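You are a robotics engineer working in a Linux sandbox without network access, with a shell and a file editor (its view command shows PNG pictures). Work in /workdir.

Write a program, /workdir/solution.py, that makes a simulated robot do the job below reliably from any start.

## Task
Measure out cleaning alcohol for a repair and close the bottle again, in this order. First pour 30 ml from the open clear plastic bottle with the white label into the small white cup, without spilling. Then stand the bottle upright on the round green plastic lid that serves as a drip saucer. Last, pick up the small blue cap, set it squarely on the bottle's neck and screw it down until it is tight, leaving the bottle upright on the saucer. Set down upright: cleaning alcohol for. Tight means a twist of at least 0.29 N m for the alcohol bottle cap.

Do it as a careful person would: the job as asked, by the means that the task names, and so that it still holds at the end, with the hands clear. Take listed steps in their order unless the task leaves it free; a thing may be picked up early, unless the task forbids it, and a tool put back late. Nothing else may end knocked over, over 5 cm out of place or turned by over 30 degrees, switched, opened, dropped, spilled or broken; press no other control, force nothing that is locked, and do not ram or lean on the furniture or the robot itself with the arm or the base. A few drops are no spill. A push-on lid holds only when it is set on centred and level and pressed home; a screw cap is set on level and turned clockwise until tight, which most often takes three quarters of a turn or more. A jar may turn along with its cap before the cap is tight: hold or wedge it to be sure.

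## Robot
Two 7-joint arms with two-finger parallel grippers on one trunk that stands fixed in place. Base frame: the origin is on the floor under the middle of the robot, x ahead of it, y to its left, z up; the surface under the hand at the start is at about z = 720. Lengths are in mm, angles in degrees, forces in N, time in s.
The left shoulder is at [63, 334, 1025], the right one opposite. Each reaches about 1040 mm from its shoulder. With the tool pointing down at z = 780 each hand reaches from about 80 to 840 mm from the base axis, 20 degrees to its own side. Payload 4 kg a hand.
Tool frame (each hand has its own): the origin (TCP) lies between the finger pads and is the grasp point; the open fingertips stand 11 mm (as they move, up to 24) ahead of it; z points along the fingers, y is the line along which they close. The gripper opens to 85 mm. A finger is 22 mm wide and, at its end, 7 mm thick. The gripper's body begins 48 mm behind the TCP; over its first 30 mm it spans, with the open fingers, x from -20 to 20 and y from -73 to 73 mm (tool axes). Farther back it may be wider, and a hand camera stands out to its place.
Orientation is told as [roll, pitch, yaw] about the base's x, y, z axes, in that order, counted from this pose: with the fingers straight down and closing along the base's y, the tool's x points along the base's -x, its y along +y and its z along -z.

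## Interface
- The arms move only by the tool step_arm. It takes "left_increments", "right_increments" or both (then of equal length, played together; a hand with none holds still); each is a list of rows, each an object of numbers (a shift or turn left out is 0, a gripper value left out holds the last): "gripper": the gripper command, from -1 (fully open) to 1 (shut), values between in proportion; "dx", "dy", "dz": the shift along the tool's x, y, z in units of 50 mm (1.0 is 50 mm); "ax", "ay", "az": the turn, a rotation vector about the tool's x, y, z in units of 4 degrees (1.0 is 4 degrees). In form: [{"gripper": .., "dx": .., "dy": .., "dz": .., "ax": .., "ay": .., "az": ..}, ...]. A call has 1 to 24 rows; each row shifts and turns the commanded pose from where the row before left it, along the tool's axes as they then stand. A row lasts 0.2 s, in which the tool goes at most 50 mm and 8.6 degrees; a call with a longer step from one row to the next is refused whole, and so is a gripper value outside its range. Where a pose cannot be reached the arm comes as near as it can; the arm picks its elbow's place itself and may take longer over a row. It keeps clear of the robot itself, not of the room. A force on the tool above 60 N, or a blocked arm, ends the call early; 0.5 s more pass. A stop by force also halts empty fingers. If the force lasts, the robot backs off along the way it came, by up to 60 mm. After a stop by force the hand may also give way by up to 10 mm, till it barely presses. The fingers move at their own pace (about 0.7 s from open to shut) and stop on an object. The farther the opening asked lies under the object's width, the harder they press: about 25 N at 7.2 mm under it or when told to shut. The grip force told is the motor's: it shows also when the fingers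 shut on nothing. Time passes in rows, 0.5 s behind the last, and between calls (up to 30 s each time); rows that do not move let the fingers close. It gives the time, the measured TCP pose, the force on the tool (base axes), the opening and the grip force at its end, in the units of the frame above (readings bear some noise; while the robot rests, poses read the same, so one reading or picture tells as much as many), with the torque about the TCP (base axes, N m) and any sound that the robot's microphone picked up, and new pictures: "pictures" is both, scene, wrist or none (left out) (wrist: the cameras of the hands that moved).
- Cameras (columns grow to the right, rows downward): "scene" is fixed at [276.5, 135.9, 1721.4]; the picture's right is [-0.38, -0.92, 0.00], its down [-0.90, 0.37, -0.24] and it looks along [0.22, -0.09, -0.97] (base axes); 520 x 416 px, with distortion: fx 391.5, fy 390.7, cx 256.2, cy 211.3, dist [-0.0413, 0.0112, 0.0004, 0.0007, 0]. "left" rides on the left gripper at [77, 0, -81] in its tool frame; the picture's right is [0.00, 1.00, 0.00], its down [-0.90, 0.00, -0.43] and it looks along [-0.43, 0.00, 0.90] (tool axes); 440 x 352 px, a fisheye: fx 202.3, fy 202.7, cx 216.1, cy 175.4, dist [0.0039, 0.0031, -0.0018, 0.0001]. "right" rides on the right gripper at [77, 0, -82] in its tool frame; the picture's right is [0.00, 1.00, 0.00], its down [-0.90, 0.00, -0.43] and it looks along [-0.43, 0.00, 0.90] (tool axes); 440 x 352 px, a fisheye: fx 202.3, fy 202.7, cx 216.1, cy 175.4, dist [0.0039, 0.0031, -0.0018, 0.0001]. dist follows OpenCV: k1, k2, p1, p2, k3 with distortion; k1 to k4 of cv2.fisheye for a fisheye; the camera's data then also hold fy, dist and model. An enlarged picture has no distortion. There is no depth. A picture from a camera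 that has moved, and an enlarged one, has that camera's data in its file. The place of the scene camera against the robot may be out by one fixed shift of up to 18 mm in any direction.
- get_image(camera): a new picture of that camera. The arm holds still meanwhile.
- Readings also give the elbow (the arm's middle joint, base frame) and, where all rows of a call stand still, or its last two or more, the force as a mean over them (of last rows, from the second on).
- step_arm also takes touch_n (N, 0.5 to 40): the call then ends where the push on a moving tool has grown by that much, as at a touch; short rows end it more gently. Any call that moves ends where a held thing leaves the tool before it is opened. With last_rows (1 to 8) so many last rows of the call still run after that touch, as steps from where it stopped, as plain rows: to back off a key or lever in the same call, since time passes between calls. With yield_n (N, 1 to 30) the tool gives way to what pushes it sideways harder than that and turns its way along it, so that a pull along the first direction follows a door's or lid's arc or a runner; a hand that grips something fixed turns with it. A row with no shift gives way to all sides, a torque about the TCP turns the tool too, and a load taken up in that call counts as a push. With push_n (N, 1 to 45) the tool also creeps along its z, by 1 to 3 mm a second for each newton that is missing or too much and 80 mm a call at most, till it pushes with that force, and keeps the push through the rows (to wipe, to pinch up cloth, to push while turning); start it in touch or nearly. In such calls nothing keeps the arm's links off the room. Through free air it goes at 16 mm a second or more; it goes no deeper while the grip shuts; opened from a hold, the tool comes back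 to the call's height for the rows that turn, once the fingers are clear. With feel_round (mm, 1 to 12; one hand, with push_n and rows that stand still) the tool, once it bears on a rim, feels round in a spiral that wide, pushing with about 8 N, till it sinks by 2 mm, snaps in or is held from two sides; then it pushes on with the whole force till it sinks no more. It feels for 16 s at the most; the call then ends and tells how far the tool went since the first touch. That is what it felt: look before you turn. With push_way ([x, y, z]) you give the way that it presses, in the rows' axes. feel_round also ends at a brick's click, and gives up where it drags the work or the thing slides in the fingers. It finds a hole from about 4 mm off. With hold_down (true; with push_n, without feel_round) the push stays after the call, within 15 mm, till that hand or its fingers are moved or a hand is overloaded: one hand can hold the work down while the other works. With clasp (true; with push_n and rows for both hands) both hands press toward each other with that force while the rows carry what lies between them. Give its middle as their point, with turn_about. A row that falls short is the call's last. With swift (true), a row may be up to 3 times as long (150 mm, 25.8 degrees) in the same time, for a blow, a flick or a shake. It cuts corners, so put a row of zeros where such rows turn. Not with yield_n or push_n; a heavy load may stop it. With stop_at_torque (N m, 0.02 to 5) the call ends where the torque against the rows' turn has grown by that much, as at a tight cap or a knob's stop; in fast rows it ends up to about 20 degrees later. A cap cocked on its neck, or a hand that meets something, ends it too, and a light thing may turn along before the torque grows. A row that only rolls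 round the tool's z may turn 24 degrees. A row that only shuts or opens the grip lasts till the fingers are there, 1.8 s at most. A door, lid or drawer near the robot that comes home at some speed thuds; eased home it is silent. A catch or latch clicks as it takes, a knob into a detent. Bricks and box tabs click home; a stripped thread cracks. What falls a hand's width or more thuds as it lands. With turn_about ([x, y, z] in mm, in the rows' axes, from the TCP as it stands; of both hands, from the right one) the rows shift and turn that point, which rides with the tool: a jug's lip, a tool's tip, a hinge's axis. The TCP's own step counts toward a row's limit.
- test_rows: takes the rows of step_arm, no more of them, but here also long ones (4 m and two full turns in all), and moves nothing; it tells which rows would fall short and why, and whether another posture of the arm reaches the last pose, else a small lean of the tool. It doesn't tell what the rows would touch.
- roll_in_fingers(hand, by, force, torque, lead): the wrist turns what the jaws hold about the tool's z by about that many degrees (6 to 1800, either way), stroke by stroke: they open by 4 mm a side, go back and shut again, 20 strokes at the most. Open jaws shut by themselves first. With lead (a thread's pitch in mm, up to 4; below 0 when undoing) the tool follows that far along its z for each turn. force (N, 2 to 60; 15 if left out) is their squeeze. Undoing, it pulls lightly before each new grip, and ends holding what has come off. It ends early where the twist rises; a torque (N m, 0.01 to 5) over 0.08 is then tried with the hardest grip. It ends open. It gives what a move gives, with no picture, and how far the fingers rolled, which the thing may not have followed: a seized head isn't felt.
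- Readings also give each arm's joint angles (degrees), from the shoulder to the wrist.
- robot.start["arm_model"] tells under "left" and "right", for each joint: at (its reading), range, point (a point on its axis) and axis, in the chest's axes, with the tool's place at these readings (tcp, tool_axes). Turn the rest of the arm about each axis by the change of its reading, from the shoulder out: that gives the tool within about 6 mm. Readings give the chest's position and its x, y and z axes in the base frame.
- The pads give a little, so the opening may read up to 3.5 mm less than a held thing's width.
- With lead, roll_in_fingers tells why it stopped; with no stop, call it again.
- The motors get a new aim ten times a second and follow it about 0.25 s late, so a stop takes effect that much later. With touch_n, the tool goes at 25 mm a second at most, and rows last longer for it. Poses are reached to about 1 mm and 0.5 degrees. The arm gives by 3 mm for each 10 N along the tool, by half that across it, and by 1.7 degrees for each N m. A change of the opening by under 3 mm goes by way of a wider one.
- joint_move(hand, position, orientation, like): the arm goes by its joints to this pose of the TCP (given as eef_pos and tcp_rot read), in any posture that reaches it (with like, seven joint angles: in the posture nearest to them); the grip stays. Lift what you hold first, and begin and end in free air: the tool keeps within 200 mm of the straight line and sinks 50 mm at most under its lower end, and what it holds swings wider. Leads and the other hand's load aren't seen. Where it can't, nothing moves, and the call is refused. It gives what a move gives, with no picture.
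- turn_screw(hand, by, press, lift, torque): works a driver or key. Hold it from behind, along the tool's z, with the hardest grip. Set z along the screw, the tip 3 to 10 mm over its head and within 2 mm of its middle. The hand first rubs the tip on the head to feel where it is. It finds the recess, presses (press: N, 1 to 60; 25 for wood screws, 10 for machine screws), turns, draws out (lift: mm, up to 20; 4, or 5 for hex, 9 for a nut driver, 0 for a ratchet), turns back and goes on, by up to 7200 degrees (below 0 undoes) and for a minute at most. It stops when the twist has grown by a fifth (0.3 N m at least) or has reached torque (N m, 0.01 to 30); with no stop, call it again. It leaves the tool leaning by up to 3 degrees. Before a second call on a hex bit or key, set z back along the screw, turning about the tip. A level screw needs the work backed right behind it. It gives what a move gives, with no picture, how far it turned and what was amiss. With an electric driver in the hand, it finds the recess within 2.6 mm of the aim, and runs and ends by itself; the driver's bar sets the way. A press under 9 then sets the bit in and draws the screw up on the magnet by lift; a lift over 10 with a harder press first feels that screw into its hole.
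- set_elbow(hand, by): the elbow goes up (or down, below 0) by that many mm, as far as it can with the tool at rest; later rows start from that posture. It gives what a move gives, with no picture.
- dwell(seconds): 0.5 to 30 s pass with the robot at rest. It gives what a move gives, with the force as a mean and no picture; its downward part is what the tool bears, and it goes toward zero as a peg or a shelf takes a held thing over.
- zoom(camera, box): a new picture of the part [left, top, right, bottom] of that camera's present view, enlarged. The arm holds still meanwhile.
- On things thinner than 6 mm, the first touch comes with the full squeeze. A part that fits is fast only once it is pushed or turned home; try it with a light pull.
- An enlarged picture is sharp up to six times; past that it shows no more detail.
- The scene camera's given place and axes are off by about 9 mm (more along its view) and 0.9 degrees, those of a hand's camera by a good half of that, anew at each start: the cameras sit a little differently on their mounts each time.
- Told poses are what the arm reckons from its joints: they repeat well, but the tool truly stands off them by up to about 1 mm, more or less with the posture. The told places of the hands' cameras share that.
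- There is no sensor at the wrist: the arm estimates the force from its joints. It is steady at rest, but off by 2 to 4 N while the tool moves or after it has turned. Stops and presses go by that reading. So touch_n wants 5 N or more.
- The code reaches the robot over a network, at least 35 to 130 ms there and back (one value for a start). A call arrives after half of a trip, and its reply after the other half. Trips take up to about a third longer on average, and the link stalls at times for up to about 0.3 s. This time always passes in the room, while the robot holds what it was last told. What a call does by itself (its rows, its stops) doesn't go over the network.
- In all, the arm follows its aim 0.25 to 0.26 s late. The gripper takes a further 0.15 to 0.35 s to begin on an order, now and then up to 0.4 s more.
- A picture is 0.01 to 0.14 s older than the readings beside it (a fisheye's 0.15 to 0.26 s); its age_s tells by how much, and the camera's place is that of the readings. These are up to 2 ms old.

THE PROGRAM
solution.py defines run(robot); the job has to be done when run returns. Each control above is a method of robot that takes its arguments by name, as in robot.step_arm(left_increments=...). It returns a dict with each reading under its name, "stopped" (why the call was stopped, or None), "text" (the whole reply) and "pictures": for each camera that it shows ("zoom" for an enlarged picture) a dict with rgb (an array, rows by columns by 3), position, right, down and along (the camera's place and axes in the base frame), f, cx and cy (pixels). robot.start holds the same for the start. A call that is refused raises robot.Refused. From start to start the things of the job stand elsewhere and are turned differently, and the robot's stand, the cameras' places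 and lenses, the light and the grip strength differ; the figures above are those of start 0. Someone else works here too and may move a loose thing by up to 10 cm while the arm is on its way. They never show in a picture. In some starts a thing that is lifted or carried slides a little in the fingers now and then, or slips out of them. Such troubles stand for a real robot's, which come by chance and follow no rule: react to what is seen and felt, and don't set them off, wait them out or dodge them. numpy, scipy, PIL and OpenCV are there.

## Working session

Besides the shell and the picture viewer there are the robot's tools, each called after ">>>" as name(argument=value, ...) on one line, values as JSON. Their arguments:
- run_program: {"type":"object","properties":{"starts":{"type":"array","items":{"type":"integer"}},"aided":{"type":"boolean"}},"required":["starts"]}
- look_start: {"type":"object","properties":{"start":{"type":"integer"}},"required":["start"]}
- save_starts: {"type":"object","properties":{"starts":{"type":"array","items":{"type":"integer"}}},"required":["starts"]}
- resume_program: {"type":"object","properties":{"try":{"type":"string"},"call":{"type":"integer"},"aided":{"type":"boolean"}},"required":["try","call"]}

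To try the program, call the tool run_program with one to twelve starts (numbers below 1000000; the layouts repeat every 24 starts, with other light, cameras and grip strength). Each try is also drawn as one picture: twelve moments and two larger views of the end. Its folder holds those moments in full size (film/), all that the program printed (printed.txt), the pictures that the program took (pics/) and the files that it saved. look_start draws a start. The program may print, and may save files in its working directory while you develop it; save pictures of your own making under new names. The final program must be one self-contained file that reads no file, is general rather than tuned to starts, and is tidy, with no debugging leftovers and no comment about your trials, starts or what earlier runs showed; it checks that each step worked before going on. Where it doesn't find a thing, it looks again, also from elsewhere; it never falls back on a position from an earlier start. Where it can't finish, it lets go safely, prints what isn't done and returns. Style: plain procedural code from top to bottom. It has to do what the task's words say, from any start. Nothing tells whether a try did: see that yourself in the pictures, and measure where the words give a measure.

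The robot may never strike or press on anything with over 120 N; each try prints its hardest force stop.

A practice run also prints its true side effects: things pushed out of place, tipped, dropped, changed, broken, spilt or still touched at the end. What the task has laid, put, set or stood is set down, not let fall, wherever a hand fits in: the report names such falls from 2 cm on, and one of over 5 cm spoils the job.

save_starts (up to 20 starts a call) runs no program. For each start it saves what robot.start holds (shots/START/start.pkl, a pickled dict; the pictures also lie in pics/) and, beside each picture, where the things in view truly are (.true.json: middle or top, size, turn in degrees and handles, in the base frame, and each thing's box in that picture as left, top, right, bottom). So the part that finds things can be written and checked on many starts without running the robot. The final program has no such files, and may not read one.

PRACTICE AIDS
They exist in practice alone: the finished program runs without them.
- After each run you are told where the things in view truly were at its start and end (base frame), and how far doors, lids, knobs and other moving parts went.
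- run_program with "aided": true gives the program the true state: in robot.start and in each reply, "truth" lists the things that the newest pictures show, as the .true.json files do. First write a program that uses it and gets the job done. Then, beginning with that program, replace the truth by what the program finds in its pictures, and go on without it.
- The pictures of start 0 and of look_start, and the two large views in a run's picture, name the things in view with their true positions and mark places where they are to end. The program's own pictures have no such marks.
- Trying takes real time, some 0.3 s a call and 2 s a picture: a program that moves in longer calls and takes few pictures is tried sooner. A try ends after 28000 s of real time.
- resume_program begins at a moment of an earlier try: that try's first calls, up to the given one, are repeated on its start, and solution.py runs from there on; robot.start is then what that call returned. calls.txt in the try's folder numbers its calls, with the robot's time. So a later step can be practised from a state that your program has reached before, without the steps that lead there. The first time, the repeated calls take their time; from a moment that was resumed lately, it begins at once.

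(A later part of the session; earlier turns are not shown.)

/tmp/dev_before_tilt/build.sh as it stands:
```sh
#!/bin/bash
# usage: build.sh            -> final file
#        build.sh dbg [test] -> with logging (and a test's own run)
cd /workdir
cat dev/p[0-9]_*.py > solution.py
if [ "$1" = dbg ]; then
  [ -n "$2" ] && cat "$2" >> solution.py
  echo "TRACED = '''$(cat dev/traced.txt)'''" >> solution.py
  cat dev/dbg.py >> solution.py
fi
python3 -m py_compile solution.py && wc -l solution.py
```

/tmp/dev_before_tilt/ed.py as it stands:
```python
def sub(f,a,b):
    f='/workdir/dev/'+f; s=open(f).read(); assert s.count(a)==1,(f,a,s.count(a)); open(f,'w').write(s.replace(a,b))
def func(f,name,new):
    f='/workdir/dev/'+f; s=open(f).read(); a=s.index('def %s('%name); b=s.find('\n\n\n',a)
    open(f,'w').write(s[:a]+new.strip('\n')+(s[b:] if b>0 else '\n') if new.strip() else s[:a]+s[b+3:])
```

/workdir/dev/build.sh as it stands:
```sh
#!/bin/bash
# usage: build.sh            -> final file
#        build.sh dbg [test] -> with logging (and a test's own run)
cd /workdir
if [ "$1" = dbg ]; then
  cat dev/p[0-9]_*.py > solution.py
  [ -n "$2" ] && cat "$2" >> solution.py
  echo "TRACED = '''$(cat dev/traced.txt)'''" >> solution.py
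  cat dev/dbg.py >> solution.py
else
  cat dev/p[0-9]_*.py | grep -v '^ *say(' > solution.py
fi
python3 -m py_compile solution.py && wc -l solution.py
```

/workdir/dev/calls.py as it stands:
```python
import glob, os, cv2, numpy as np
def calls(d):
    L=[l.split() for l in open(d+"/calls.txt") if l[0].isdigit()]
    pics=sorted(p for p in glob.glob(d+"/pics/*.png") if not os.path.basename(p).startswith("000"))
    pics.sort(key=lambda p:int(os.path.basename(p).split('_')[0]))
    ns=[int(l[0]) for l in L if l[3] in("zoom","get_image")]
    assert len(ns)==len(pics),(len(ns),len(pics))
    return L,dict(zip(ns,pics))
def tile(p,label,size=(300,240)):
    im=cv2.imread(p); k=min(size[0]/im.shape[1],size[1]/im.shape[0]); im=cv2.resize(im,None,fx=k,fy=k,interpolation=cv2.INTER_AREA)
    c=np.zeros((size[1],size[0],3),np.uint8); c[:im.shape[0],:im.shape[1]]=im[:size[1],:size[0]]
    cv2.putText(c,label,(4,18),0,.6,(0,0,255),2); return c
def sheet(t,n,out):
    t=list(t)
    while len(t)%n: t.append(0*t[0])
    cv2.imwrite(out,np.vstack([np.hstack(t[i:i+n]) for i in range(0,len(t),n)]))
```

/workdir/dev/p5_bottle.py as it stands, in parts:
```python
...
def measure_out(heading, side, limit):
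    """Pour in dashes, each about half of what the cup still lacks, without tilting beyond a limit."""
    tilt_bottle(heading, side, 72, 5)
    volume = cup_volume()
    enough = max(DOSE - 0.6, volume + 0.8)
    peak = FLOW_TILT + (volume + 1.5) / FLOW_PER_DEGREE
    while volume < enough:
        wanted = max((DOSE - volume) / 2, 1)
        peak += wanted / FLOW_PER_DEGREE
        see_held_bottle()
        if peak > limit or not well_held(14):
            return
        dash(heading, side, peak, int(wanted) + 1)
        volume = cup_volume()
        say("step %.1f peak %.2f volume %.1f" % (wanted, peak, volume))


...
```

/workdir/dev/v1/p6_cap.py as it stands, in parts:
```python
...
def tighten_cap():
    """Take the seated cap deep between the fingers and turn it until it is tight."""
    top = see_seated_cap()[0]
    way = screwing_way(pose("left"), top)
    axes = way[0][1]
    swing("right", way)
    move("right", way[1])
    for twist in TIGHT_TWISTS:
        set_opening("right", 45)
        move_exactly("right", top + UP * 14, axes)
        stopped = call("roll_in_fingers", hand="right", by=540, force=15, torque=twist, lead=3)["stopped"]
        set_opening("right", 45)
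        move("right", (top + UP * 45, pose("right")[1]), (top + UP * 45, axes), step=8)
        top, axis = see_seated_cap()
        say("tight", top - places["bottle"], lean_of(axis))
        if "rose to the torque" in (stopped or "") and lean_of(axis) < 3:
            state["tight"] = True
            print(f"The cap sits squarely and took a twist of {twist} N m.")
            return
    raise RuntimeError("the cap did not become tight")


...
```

```bash
cd /workdir; python3 - <<'E'
exec(open('dev/ed.py').read())
sub('p5_bottle.py','DOSE - 0.6, volume + 0.8','DOSE - 0.3, volume + 0.8')
E
dev/build.sh; cp solution.py dev/final_v2.py
python3 - <<'E'
import ast,re
s=open('/workdir/solution.py').read(); t=ast.parse(s)
names=[]
for n in t.body:
    if isinstance(n,ast.FunctionDef): names.append(n.name)
    elif isinstance(n,ast.Assign): names+=[x.id for tg in n.targets for x in ast.walk(tg) if isinstance(x,ast.Name)]
    elif isinstance(n,(ast.Import,ast.ImportFrom)): names+=[a.asname or a.name for a in n.names]
used=[x.id for x in ast.walk(t) if isinstance(x,ast.Name) and isinstance(x.ctx,ast.Load)]
print('unused',[n for n in names if n not in used], 'dups',[n for n in set(names) if names.count(n)>1])
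for f in t.body:
    if isinstance(f,ast.FunctionDef):
        st={x.id for x in ast.walk(f) if isinstance(x,ast.Name) and isinstance(x.ctx,ast.Store)}|{a.arg for a in f.args.args}
        ld={x.id for x in ast.walk(f) if isinstance(x,ast.Name) and isinstance(x.ctx,ast.Load)}
        if st-ld-{'_'}: print(f.name,st-ld-{'_'})
print(re.findall(r'say\(|open\(|truth|pickle',s), max(map(len,s.splitlines())))
E
```

```text
1549 solution.py
unused ['run'] dups []
[] 116
```

>>> run_program(starts=[120,121,122,123,124,125,126,127,128,129,130,131])

```text
start 120: the program ran to its end; ended at 497 s after 362 calls; force stops 0; side effects: none; picture: runs/052_start120/film.png
truly, at the start (base frame, mm): cleaning alcohol bottle middle [400.0, 193.0, 777.0], turned 6.0 degrees; parts washing cup middle [651.0, 241.0, 745.0], turned -153.0 degrees; green plastic lid middle [748.0, 26.0, 724.0], turned 176.0 degrees; alcohol bottle cap middle [550.0, -105.0, 721.0], turned 90.0 degrees
truly, at the end (base frame, mm): cleaning alcohol bottle middle [743.0, 32.0, 780.0], turned 24.0 degrees; parts washing cup middle [651.0, 241.0, 745.0], turned -153.0 degrees; green plastic lid middle [745.0, 23.0, 724.0], turned -179.0 degrees; dusting brush middle [548.0, -415.0, 724.0], turned 10.0 degrees; sorting tray middle [430.0, -540.0, 731.0], turned 90.0 degrees; grey 9 V battery middle [578.0, -500.0, 728.0], turned -180.0 degrees; blue 9 V battery middle [578.0, -540.0, 728.0], turned -180.0 degrees; glass fuse middle [500.0, -255.0, 723.0], turned 100.0 degrees
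truly, parts that move: spares drawer slides from 0 (shut) to 280 (open) mm: 0 at the start, 0 to 0 on the way, 0 at the end
The cup holds 29.4 ml.
The cap sits squarely and took a twist of 0.42 N m.
The job is done.

start 121: the program ran to its end; ended at 537 s after 389 calls; force stops 0; side effects: none; picture: runs/052_start121/film.png
truly, at the start (base frame, mm): cleaning alcohol bottle middle [549.0, -128.0, 777.0], turned 138.0 degrees; parts washing cup middle [787.0, 231.0, 745.0], turned -5.0 degrees; green plastic lid middle [772.0, 88.0, 724.0], turned -125.0 degrees; alcohol bottle cap middle [651.0, -150.0, 721.0], turned 90.0 degrees; dusting brush middle [548.0, -415.0, 724.0], turned 10.0 degrees; grey 9 V battery middle [578.0, -500.0, 728.0], turned -180.0 degrees
truly, at the end (base frame, mm): cleaning alcohol bottle middle [702.0, 142.0, 780.0], turned 177.0 degrees; parts washing cup middle [787.0, 231.0, 745.0], turned -5.0 degrees; green plastic lid middle [703.0, 136.0, 724.0], turned -116.0 degrees; dusting brush middle [548.0, -415.0, 724.0], turned 10.0 degrees; sorting tray middle [430.0, -540.0, 731.0], turned 90.0 degrees; grey 9 V battery middle [578.0, -500.0, 728.0], turned -180.0 degrees; blue 9 V battery middle [578.0, -540.0, 728.0], turned -180.0 degrees; glass fuse middle [601.0, -300.0, 723.0], turned 100.0 degrees; blackened fuse middle [651.0, -300.0, 723.0], turned 100.0 degrees; alcohol bottle cap middle [702.0, 142.0, 840.0], turned -151.0 degrees
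truly, parts that move: spares drawer slides from 0 (shut) to 280 (open) mm: 0 at the start, 0 to 0 on the way, 0 at the end
Trouble: the saucer could not be seen from near by
The cup holds 29.9 ml.
The cap sits squarely and took a twist of 0.42 N m.
The job is done.

start 122: the program ran to its end; ended at 659 s after 468 calls; force stops 0; side effects: none; picture: runs/052_start122/film.png
truly, at the start (base frame, mm): cleaning alcohol bottle middle [488.0, 195.0, 777.0], turned 130.0 degrees; parts washing cup middle [649.0, 183.0, 745.0], turned 58.0 degrees; green plastic lid middle [926.0, 74.0, 724.0], turned 48.0 degrees; glass fuse middle [550.0, -193.0, 723.0], turned 100.0 degrees; alcohol bottle cap middle [600.0, -43.0, 721.0], turned 90.0 degrees; blackened fuse middle [600.0, -193.0, 723.0], turned 100.0 degrees
truly, at the end (base frame, mm): cleaning alcohol bottle middle [930.0, 83.0, 780.0], turned 156.0 degrees; parts washing cup middle [649.0, 183.0, 745.0], turned 58.0 degrees; green plastic lid middle [926.0, 74.0, 724.0], turned 53.0 degrees; sorting tray middle [480.0, -490.0, 731.0], turned 90.0 degrees; grey 9 V battery middle [628.0, -450.0, 728.0], turned -180.0 degrees; dusting brush middle [598.0, -365.0, 724.0], turned 10.0 degrees; blue 9 V battery middle [628.0, -490.0, 728.0], turned -180.0 degrees; glass fuse middle [550.0, -193.0, 723.0], turned 100.0 degrees; blackened fuse middle [600.0, -193.0, 723.0], turned 100.0 degrees
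truly, parts that move: spares drawer slides from 0 (shut) to 280 (open) mm: 0 at the start, 0 to 0 on the way, 0 at the end
The cup holds 29.9 ml.
Trouble: the cap did not slide squarely up between the fingers
The cap sits squarely and took a twist of 0.42 N m.
The job is done.

start 123: the program ran to its end; ended at 512 s after 342 calls; force stops 0; side effects: none; picture: runs/052_start123/film.png
truly, at the start (base frame, mm): cleaning alcohol bottle middle [405.0, -212.0, 777.0], turned -64.0 degrees; parts washing cup middle [552.0, 176.0, 745.0], turned -50.0 degrees; green plastic lid middle [602.0, 36.0, 724.0], turned -139.0 degrees; blackened fuse middle [455.0, -350.0, 723.0], turned 100.0 degrees; dusting brush middle [498.0, -465.0, 724.0], turned 10.0 degrees; glass fuse middle [405.0, -350.0, 723.0], turned 100.0 degrees; grey 9 V battery middle [528.0, -550.0, 728.0], turned -180.0 degrees; blue 9 V battery middle [528.0, -590.0, 728.0], turned -180.0 degrees; alcohol bottle cap middle [455.0, -200.0, 721.0], turned 90.0 degrees; sorting tray middle [380.0, -590.0, 731.0], turned 90.0 degrees
truly, at the end (base frame, mm): cleaning alcohol bottle middle [601.0, 41.0, 780.0], turned -55.0 degrees; parts washing cup middle [552.0, 176.0, 745.0], turned -50.0 degrees; green plastic lid middle [601.0, 35.0, 724.0], turned -140.0 degrees; dusting brush middle [498.0, -465.0, 724.0], turned 10.0 degrees; blackened fuse middle [455.0, -350.0, 723.0], turned 100.0 degrees; grey 9 V battery middle [528.0, -550.0, 728.0], turned -180.0 degrees; blue 9 V battery middle [528.0, -590.0, 728.0], turned -180.0 degrees; sorting tray middle [380.0, -590.0, 731.0], turned 90.0 degrees
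truly, parts that move: spares drawer slides from 0 (shut) to 280 (open) mm: 0 at the start, 0 to 0 on the way, 0 at the end; tool drawer slides from 0 (shut) to 280 (open) mm: 0 at the start, 0 to 0 on the way, 0 at the end
The cup holds 31.3 ml.
The cap sits squarely and took a twist of 0.42 N m.
The job is done.

start 124: the program ran to its end; ended at 595 s after 437 calls; force stops 0; side effects: none; picture: runs/052_start124/film.png
truly, at the start (base frame, mm): cleaning alcohol bottle middle [457.0, -228.0, 777.0], turned 3.0 degrees; parts washing cup middle [668.0, 271.0, 745.0], turned 16.0 degrees; green plastic lid middle [753.0, -100.0, 724.0], turned 136.0 degrees; blackened fuse middle [533.0, -300.0, 723.0], turned 100.0 degrees; dusting brush middle [498.0, -415.0, 724.0], turned 10.0 degrees; alcohol bottle cap middle [533.0, -150.0, 721.0], turned 90.0 degrees; grey 9 V battery middle [528.0, -500.0, 728.0], turned -180.0 degrees; blue 9 V battery middle [528.0, -540.0, 728.0], turned -180.0 degrees; sorting tray middle [380.0, -540.0, 731.0], turned 90.0 degrees
truly, at the end (base frame, mm): cleaning alcohol bottle middle [800.0, -113.0, 780.0], turned 85.0 degrees; parts washing cup middle [668.0, 271.0, 745.0], turned 16.0 degrees; green plastic lid middle [803.0, -120.0, 724.0], turned 132.0 degrees; dusting brush middle [498.0, -415.0, 724.0], turned 10.0 degrees; grey 9 V battery middle [528.0, -500.0, 728.0], turned -180.0 degrees; blue 9 V battery middle [528.0, -540.0, 728.0], turned -180.0 degrees; sorting tray middle [380.0, -540.0, 731.0], turned 90.0 degrees; blackened fuse middle [533.0, -300.0, 723.0], turned 100.0 degrees
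truly, parts that move: spares drawer slides from 0 (shut) to 280 (open) mm: 0 at the start, 0 to 0 on the way, 0 at the end; tool drawer slides from 0 (shut) to 280 (open) mm: 0 at the start, 0 to 0 on the way, 0 at the end
The cup holds 31.3 ml.
The cap sits squarely and took a twist of 0.42 N m.
The job is done.

start 125: the program ran to its end; ended at 535 s after 365 calls; force stops 0; side effects: none; picture: runs/052_start125/film.png
truly, at the start (base frame, mm): cleaning alcohol bottle middle [299.0, 235.0, 777.0], turned -122.0 degrees; parts washing cup middle [660.0, 317.0, 745.0], turned 6.0 degrees; green plastic lid middle [703.0, 170.0, 724.0], turned 107.0 degrees; alcohol bottle cap middle [500.0, 30.0, 721.0], turned 90.0 degrees; glass fuse middle [450.0, -120.0, 723.0], turned 100.0 degrees; blackened fuse middle [500.0, -120.0, 723.0], turned 100.0 degrees
truly, at the end (base frame, mm): cleaning alcohol bottle middle [698.0, 177.0, 780.0], turned -85.0 degrees; parts washing cup middle [660.0, 317.0, 745.0], turned 6.0 degrees; green plastic lid middle [699.0, 170.0, 724.0], turned 99.0 degrees; grey 9 V battery middle [528.0, -450.0, 728.0], turned -180.0 degrees; blue 9 V battery middle [528.0, -490.0, 728.0], turned -180.0 degrees; dusting brush middle [498.0, -365.0, 724.0], turned 10.0 degrees; sorting tray middle [380.0, -490.0, 731.0], turned 90.0 degrees; alcohol bottle cap middle [698.0, 177.0, 840.0], turned -148.0 degrees; blackened fuse middle [500.0, -120.0, 723.0], turned 100.0 degrees
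truly, parts that move: spares drawer slides from 0 (shut) to 280 (open) mm: 0 at the start, 0 to 0 on the way, 0 at the end
The cup holds 31.3 ml.
The cap sits squarely and took a twist of 0.42 N m.
The job is done.

start 126: the program ran to its end; ended at 870 s after 662 calls; force stops 0; side effects: none; picture: runs/052_start126/film.png
truly, at the start (base frame, mm): cleaning alcohol bottle middle [758.0, 154.0, 777.0], turned 83.0 degrees; parts washing cup middle [1003.0, 45.0, 745.0], turned 155.0 degrees; green plastic lid middle [984.0, 187.0, 724.0], turned 53.0 degrees
truly, at the end (base frame, mm): cleaning alcohol bottle middle [986.0, 193.0, 780.0], turned 30.0 degrees; parts washing cup middle [1003.0, 45.0, 745.0], turned 155.0 degrees; green plastic lid middle [985.0, 186.0, 724.0], turned 34.0 degrees; sorting tray middle [480.0, -540.0, 731.0], turned 90.0 degrees; dusting brush middle [598.0, -415.0, 724.0], turned 10.0 degrees; grey 9 V battery middle [628.0, -500.0, 728.0], turned -180.0 degrees; blue 9 V battery middle [628.0, -540.0, 728.0], turned -180.0 degrees; glass fuse middle [734.0, -300.0, 723.0], turned 100.0 degrees
truly, parts that move: spares drawer slides from 0 (shut) to 280 (open) mm: 0 at the start, 0 to 0 on the way, 0 at the end
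The cup holds 31.8 ml.
Trouble: the cap did not slide squarely up between the fingers
The cap sits squarely and took a twist of 0.42 N m.
The job is done.

start 127: the program ran to its end; ended at 710 s after 535 calls; force stops 0; side effects: none; picture: runs/052_start127/film.png
truly, at the start (base frame, mm): cleaning alcohol bottle middle [342.0, -88.0, 777.0], turned 106.0 degrees; parts washing cup middle [462.0, 93.0, 745.0], turned -110.0 degrees; green plastic lid middle [668.0, -93.0, 724.0], turned 161.0 degrees; blackened fuse middle [362.0, -300.0, 723.0], turned 100.0 degrees; alcohol bottle cap middle [362.0, -150.0, 721.0], turned 90.0 degrees; dusting brush middle [498.0, -415.0, 724.0], turned 10.0 degrees; glass fuse middle [312.0, -300.0, 723.0], turned 100.0 degrees; grey 9 V battery middle [528.0, -500.0, 728.0], turned -180.0 degrees; blue 9 V battery middle [528.0, -540.0, 728.0], turned -180.0 degrees
truly, at the end (base frame, mm): cleaning alcohol bottle middle [664.0, -93.0, 780.0], turned 157.0 degrees; parts washing cup middle [462.0, 93.0, 745.0], turned -110.0 degrees; green plastic lid middle [666.0, -100.0, 724.0], turned 160.0 degrees; dusting brush middle [498.0, -415.0, 724.0], turned 10.0 degrees; grey 9 V battery middle [528.0, -500.0, 728.0], turned -180.0 degrees; blue 9 V battery middle [528.0, -540.0, 728.0], turned -180.0 degrees; sorting tray middle [380.0, -540.0, 731.0], turned 90.0 degrees; blackened fuse middle [362.0, -300.0, 723.0], turned 100.0 degrees; glass fuse middle [312.0, -300.0, 723.0], turned 100.0 degrees; alcohol bottle cap middle [664.0, -93.0, 840.0], turned 114.0 degrees
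truly, parts that move: spares drawer slides from 0 (shut) to 280 (open) mm: 0 at the start, 0 to 0 on the way, 0 at the end; tool drawer slides from 0 (shut) to 280 (open) mm: 0 at the start, 0 to 0 on the way, 0 at the end
The cup holds 30.3 ml.
Trouble: stopped in row 1 (right hand): the held thing left the tool; the commanded pose is now the measured one
The cap sits squarely and took a twist of 0.42 N m.
The job is done.

start 128: the program ran to its end; ended at 676 s after 486 calls; force stops 0; side effects: none; picture: runs/052_start128/film.png
truly, at the start (base frame, mm): cleaning alcohol bottle middle [493.0, 62.0, 777.0], turned -145.0 degrees; parts washing cup middle [531.0, 407.0, 745.0], turned 166.0 degrees; green plastic lid middle [842.0, -182.0, 724.0], turned -50.0 degrees; dusting brush middle [498.0, -365.0, 724.0], turned 10.0 degrees; blackened fuse middle [651.0, -250.0, 723.0], turned 100.0 degrees; alcohol bottle cap middle [651.0, -100.0, 721.0], turned 90.0 degrees
truly, at the end (base frame, mm): cleaning alcohol bottle middle [912.0, -151.0, 780.0], turned -138.0 degrees; parts washing cup middle [531.0, 407.0, 745.0], turned 166.0 degrees; green plastic lid middle [913.0, -161.0, 724.0], turned -31.0 degrees; grey 9 V battery middle [528.0, -450.0, 728.0], turned -180.0 degrees; blue 9 V battery middle [528.0, -490.0, 728.0], turned -180.0 degrees; dusting brush middle [498.0, -365.0, 724.0], turned 10.0 degrees; sorting tray middle [380.0, -490.0, 731.0], turned 90.0 degrees; glass fuse middle [601.0, -250.0, 723.0], turned 100.0 degrees; blackened fuse middle [651.0, -250.0, 723.0], turned 100.0 degrees
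truly, parts that move: spares drawer slides from 0 (shut) to 280 (open) mm: 0 at the start, 0 to 0 on the way, 0 at the end; tool drawer slides from 0 (shut) to 280 (open) mm: 0 at the start, 0 to 0 on the way, 0 at the end
The cup holds 30.8 ml.
The cap sits squarely and took a twist of 0.42 N m.
The job is done.

start 129: the program ran to its end; ended at 713 s after 538 calls; force stops 0; side effects: none; picture: runs/052_start129/film.png
truly, at the start (base frame, mm): cleaning alcohol bottle middle [454.0, 64.0, 777.0], turned -16.0 degrees; parts washing cup middle [765.0, 137.0, 745.0], turned -102.0 degrees; green plastic lid middle [884.0, -227.0, 724.0], turned 168.0 degrees; alcohol bottle cap middle [608.0, -200.0, 721.0], turned 90.0 degrees
truly, at the end (base frame, mm): cleaning alcohol bottle middle [880.0, -221.0, 780.0], turned 34.0 degrees; parts washing cup middle [765.0, 137.0, 745.0], turned -102.0 degrees; green plastic lid middle [879.0, -229.0, 724.0], turned 158.0 degrees; dusting brush middle [548.0, -465.0, 724.0], turned 10.0 degrees; glass fuse middle [558.0, -350.0, 723.0], turned 100.0 degrees; sorting tray middle [430.0, -590.0, 731.0], turned 90.0 degrees; grey 9 V battery middle [578.0, -550.0, 728.0], turned -180.0 degrees; blackened fuse middle [608.0, -350.0, 723.0], turned 100.0 degrees; blue 9 V battery middle [578.0, -590.0, 728.0], turned -180.0 degrees
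truly, parts that move: spares drawer slides from 0 (shut) to 280 (open) mm: 0 at the start, 0 to 0 on the way, 0 at the end
The cup holds 29.9 ml.
Trouble: the left camera does not show the cap upright
The cap sits squarely and took a twist of 0.42 N m.
The job is done.

start 130: the program ran to its end; ended at 557 s after 394 calls; force stops 0; side effects: none; picture: runs/052_start130/film.png
truly, at the start (base frame, mm): cleaning alcohol bottle middle [448.0, 0.0, 777.0], turned -8.0 degrees; parts washing cup middle [588.0, 377.0, 745.0], turned 9.0 degrees; green plastic lid middle [845.0, 36.0, 724.0], turned -13.0 degrees; alcohol bottle cap middle [634.0, -100.0, 721.0], turned 90.0 degrees; dusting brush middle [498.0, -365.0, 724.0], turned 10.0 degrees
truly, at the end (base frame, mm): cleaning alcohol bottle middle [838.0, 40.0, 780.0], turned 8.0 degrees; parts washing cup middle [588.0, 377.0, 745.0], turned 9.0 degrees; green plastic lid middle [840.0, 34.0, 724.0], turned -25.0 degrees; grey 9 V battery middle [528.0, -450.0, 728.0], turned -180.0 degrees; blue 9 V battery middle [528.0, -490.0, 728.0], turned -180.0 degrees; dusting brush middle [498.0, -365.0, 724.0], turned 10.0 degrees; sorting tray middle [380.0, -490.0, 731.0], turned 90.0 degrees; glass fuse middle [584.0, -250.0, 723.0], turned 100.0 degrees; blackened fuse middle [634.0, -250.0, 723.0], turned 100.0 degrees
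truly, parts that move: spares drawer slides from 0 (shut) to 280 (open) mm: 0 at the start, 0 to 0 on the way, 0 at the end
The cup holds 30.8 ml.
The cap sits squarely and took a twist of 0.42 N m.
The job is done.

start 131: the program ran to its end; ended at 588 s after 423 calls; force stops 0; side effects: none; picture: runs/052_start131/film.png
truly, at the start (base frame, mm): cleaning alcohol bottle middle [527.0, 172.0, 777.0], turned -117.0 degrees; parts washing cup middle [529.0, 371.0, 745.0], turned 24.0 degrees; green plastic lid middle [833.0, 223.0, 724.0], turned -102.0 degrees; alcohol bottle cap middle [686.0, -100.0, 721.0], turned 90.0 degrees; glass fuse middle [636.0, -250.0, 723.0], turned 100.0 degrees; blackened fuse middle [686.0, -250.0, 723.0], turned 100.0 degrees; dusting brush middle [498.0, -365.0, 724.0], turned 10.0 degrees; grey 9 V battery middle [528.0, -450.0, 728.0], turned -180.0 degrees
truly, at the end (base frame, mm): cleaning alcohol bottle middle [830.0, 232.0, 780.0], turned 136.0 degrees; parts washing cup middle [529.0, 371.0, 745.0], turned 24.0 degrees; green plastic lid middle [831.0, 222.0, 724.0], turned -114.0 degrees; grey 9 V battery middle [528.0, -450.0, 728.0], turned -180.0 degrees; blue 9 V battery middle [528.0, -490.0, 728.0], turned -180.0 degrees; dusting brush middle [498.0, -365.0, 724.0], turned 10.0 degrees; sorting tray middle [380.0, -490.0, 731.0], turned 90.0 degrees; glass fuse middle [636.0, -250.0, 723.0], turned 100.0 degrees; blackened fuse middle [686.0, -250.0, 723.0], turned 100.0 degrees
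Trouble: the bottle is not seen in the fingers
The cup holds 30.8 ml.
The cap sits squarely and took a twist of 0.42 N m.
The job is done.
```

```bash
cd /workdir; python3 - <<'E'
exec(open('/workdir/dev/calls.py').read())
t=[];e=[]
for d in sorted(glob.glob("runs/052_start*")):
    L,P=calls(d)
    r=max(int(l[0]) for l in L if l[3]=="roll_in_fingers")
    t.append(tile(P[min(n for n in P if n>r)],d[-3:],(210,190)))
    e.append(tile(P[max(P)],d[-3:],(210,190)))
sheet(t[:6]+e[:6]+t[6:]+e[6:],6,"/tmp/b.png")
t=[]
for s in (121,124,128):
    L,P=calls(f"runs/052_start{s}")
    g=[int(l[0]) for l in L if l[3]=="get_image"]
    ks=sorted(P); i=ks.index(g[9])
    print(s,g)
    t+=[tile(P[k],f"{s}:{k}",(260,200)) for k in ks[i-3:i+2]]
sheet(t,5,"/tmp/a.png")
L,P=calls("runs/052_start131"); print(' '.join(l[0]+':'+l[3][:2] for l in L[95:200]))
E
```

```text
121 [1, 6, 13, 20, 30, 41, 48, 55, 65, 82, 86, 95, 98]
124 [1, 6, 14, 24, 36, 47, 54, 61, 72, 92, 221]
128 [1, 6, 13, 23, 34, 42, 49, 57, 69, 89, 477, 478]
96:te 97:st 98:te 99:st 100:te 101:st 102:st 103:zo 104:dw 105:zo 106:te 107:te 108:st 109:jo 110:jo 111:te 112:te 113:st 114:zo 115:dw 116:zo 117:te 118:st 119:zo 120:dw 121:zo 122:te 123:st 124:zo 125:dw 126:zo 127:te 128:st 129:te 130:st 131:te 132:st 133:st 134:st 135:zo 136:te 137:te 138:st 139:te 140:st 141:st 142:st 143:te 144:st 145:te 146:te 147:st 148:jo 149:jo 150:dw 151:zo 152:zo 153:ge 154:zo 155:zo 156:zo 157:jo 158:jo 159:te 160:te 161:st 162:zo 163:dw 164:zo 165:te 166:st 167:zo 168:dw 169:zo 170:te 171:st 172:zo 173:dw 174:zo 175:te 176:st 177:st 178:st 179:zo 180:te 181:te 182:st 183:te 184:st 185:zo 186:zo 187:dw 188:zo 189:zo 190:te 191:st 192:zo 193:te 194:st 195:zo 196:zo 197:te 198:st 199:te 200:st
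```

View /tmp/b.png

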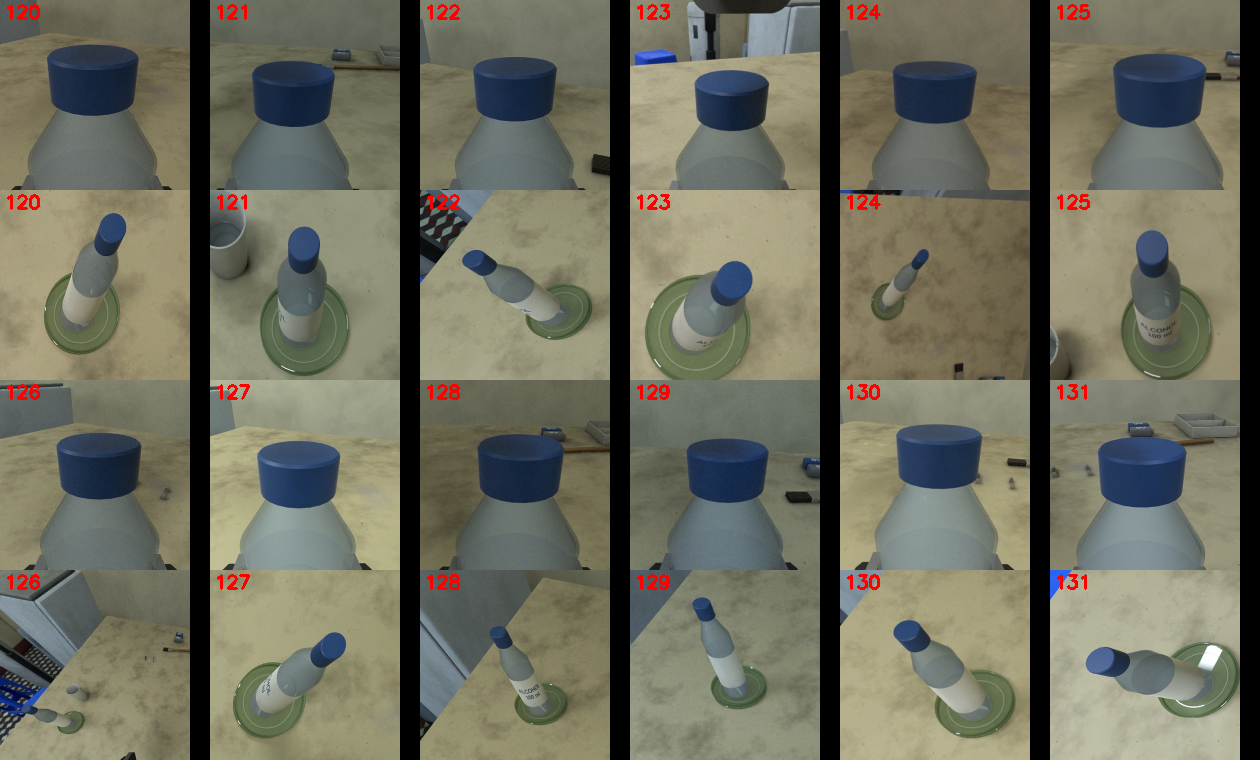

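View /tmp/a.png

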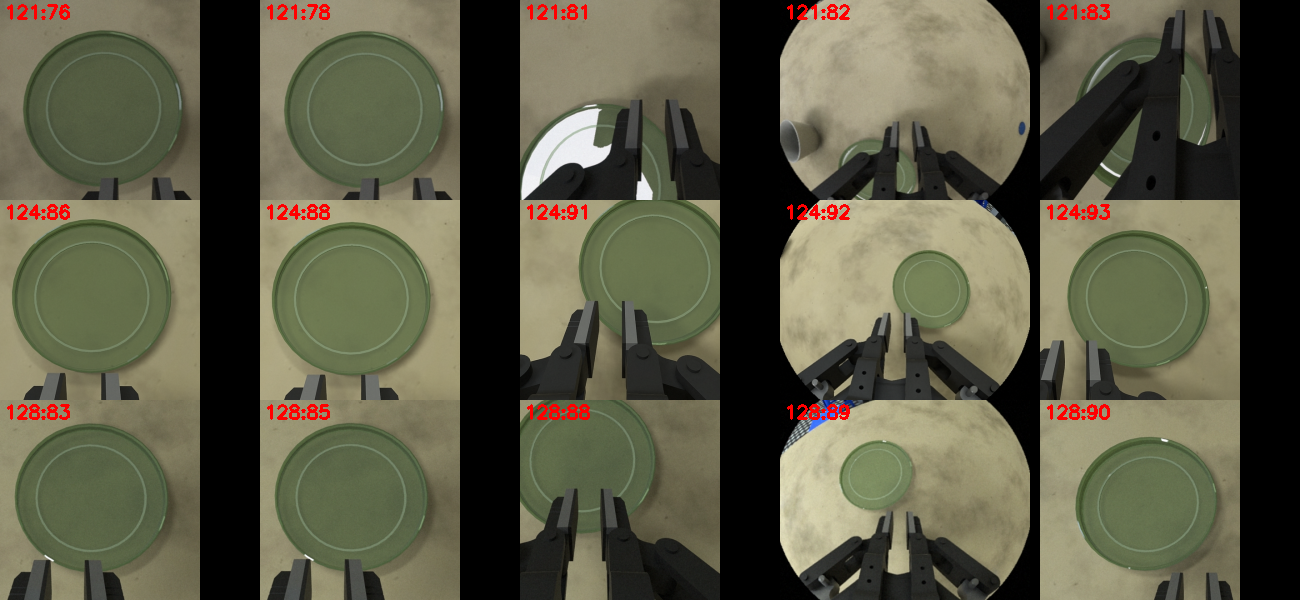

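```bash
cd /workdir; python3 - <<'E'
exec(open('/workdir/dev/calls.py').read())
t=[]
L,P=calls("runs/052_start131")
t+=[tile(P[k],f"131:{k}",(260,200)) for k in (126,135,152,153,154)]
for s in (127,129,122,126):
    L,P=calls(f"runs/052_start{s}")
    seq=[l[3] for l in L]
    # lookouts after the survey
    lo=[int(L[i][0]) for i in range(100,len(L)-2) if seq[i:i+3]==['joint_move','dwell','zoom']]
    print(s,lo)
    ks=sorted(P); i=min(j for j,k in enumerate(ks) if k>lo[0])
    t+=[tile(P[k],f"{s}:{k}",(260,200)) for k in ks[i-2:i]+ks[i+3:i+6]]
sheet(t,5,"/tmp/a.png")
E
```

```text
127 [253, 261, 270, 275, 531]
129 [328, 534]
122 [289, 464]
126 [287, 296, 658]
```

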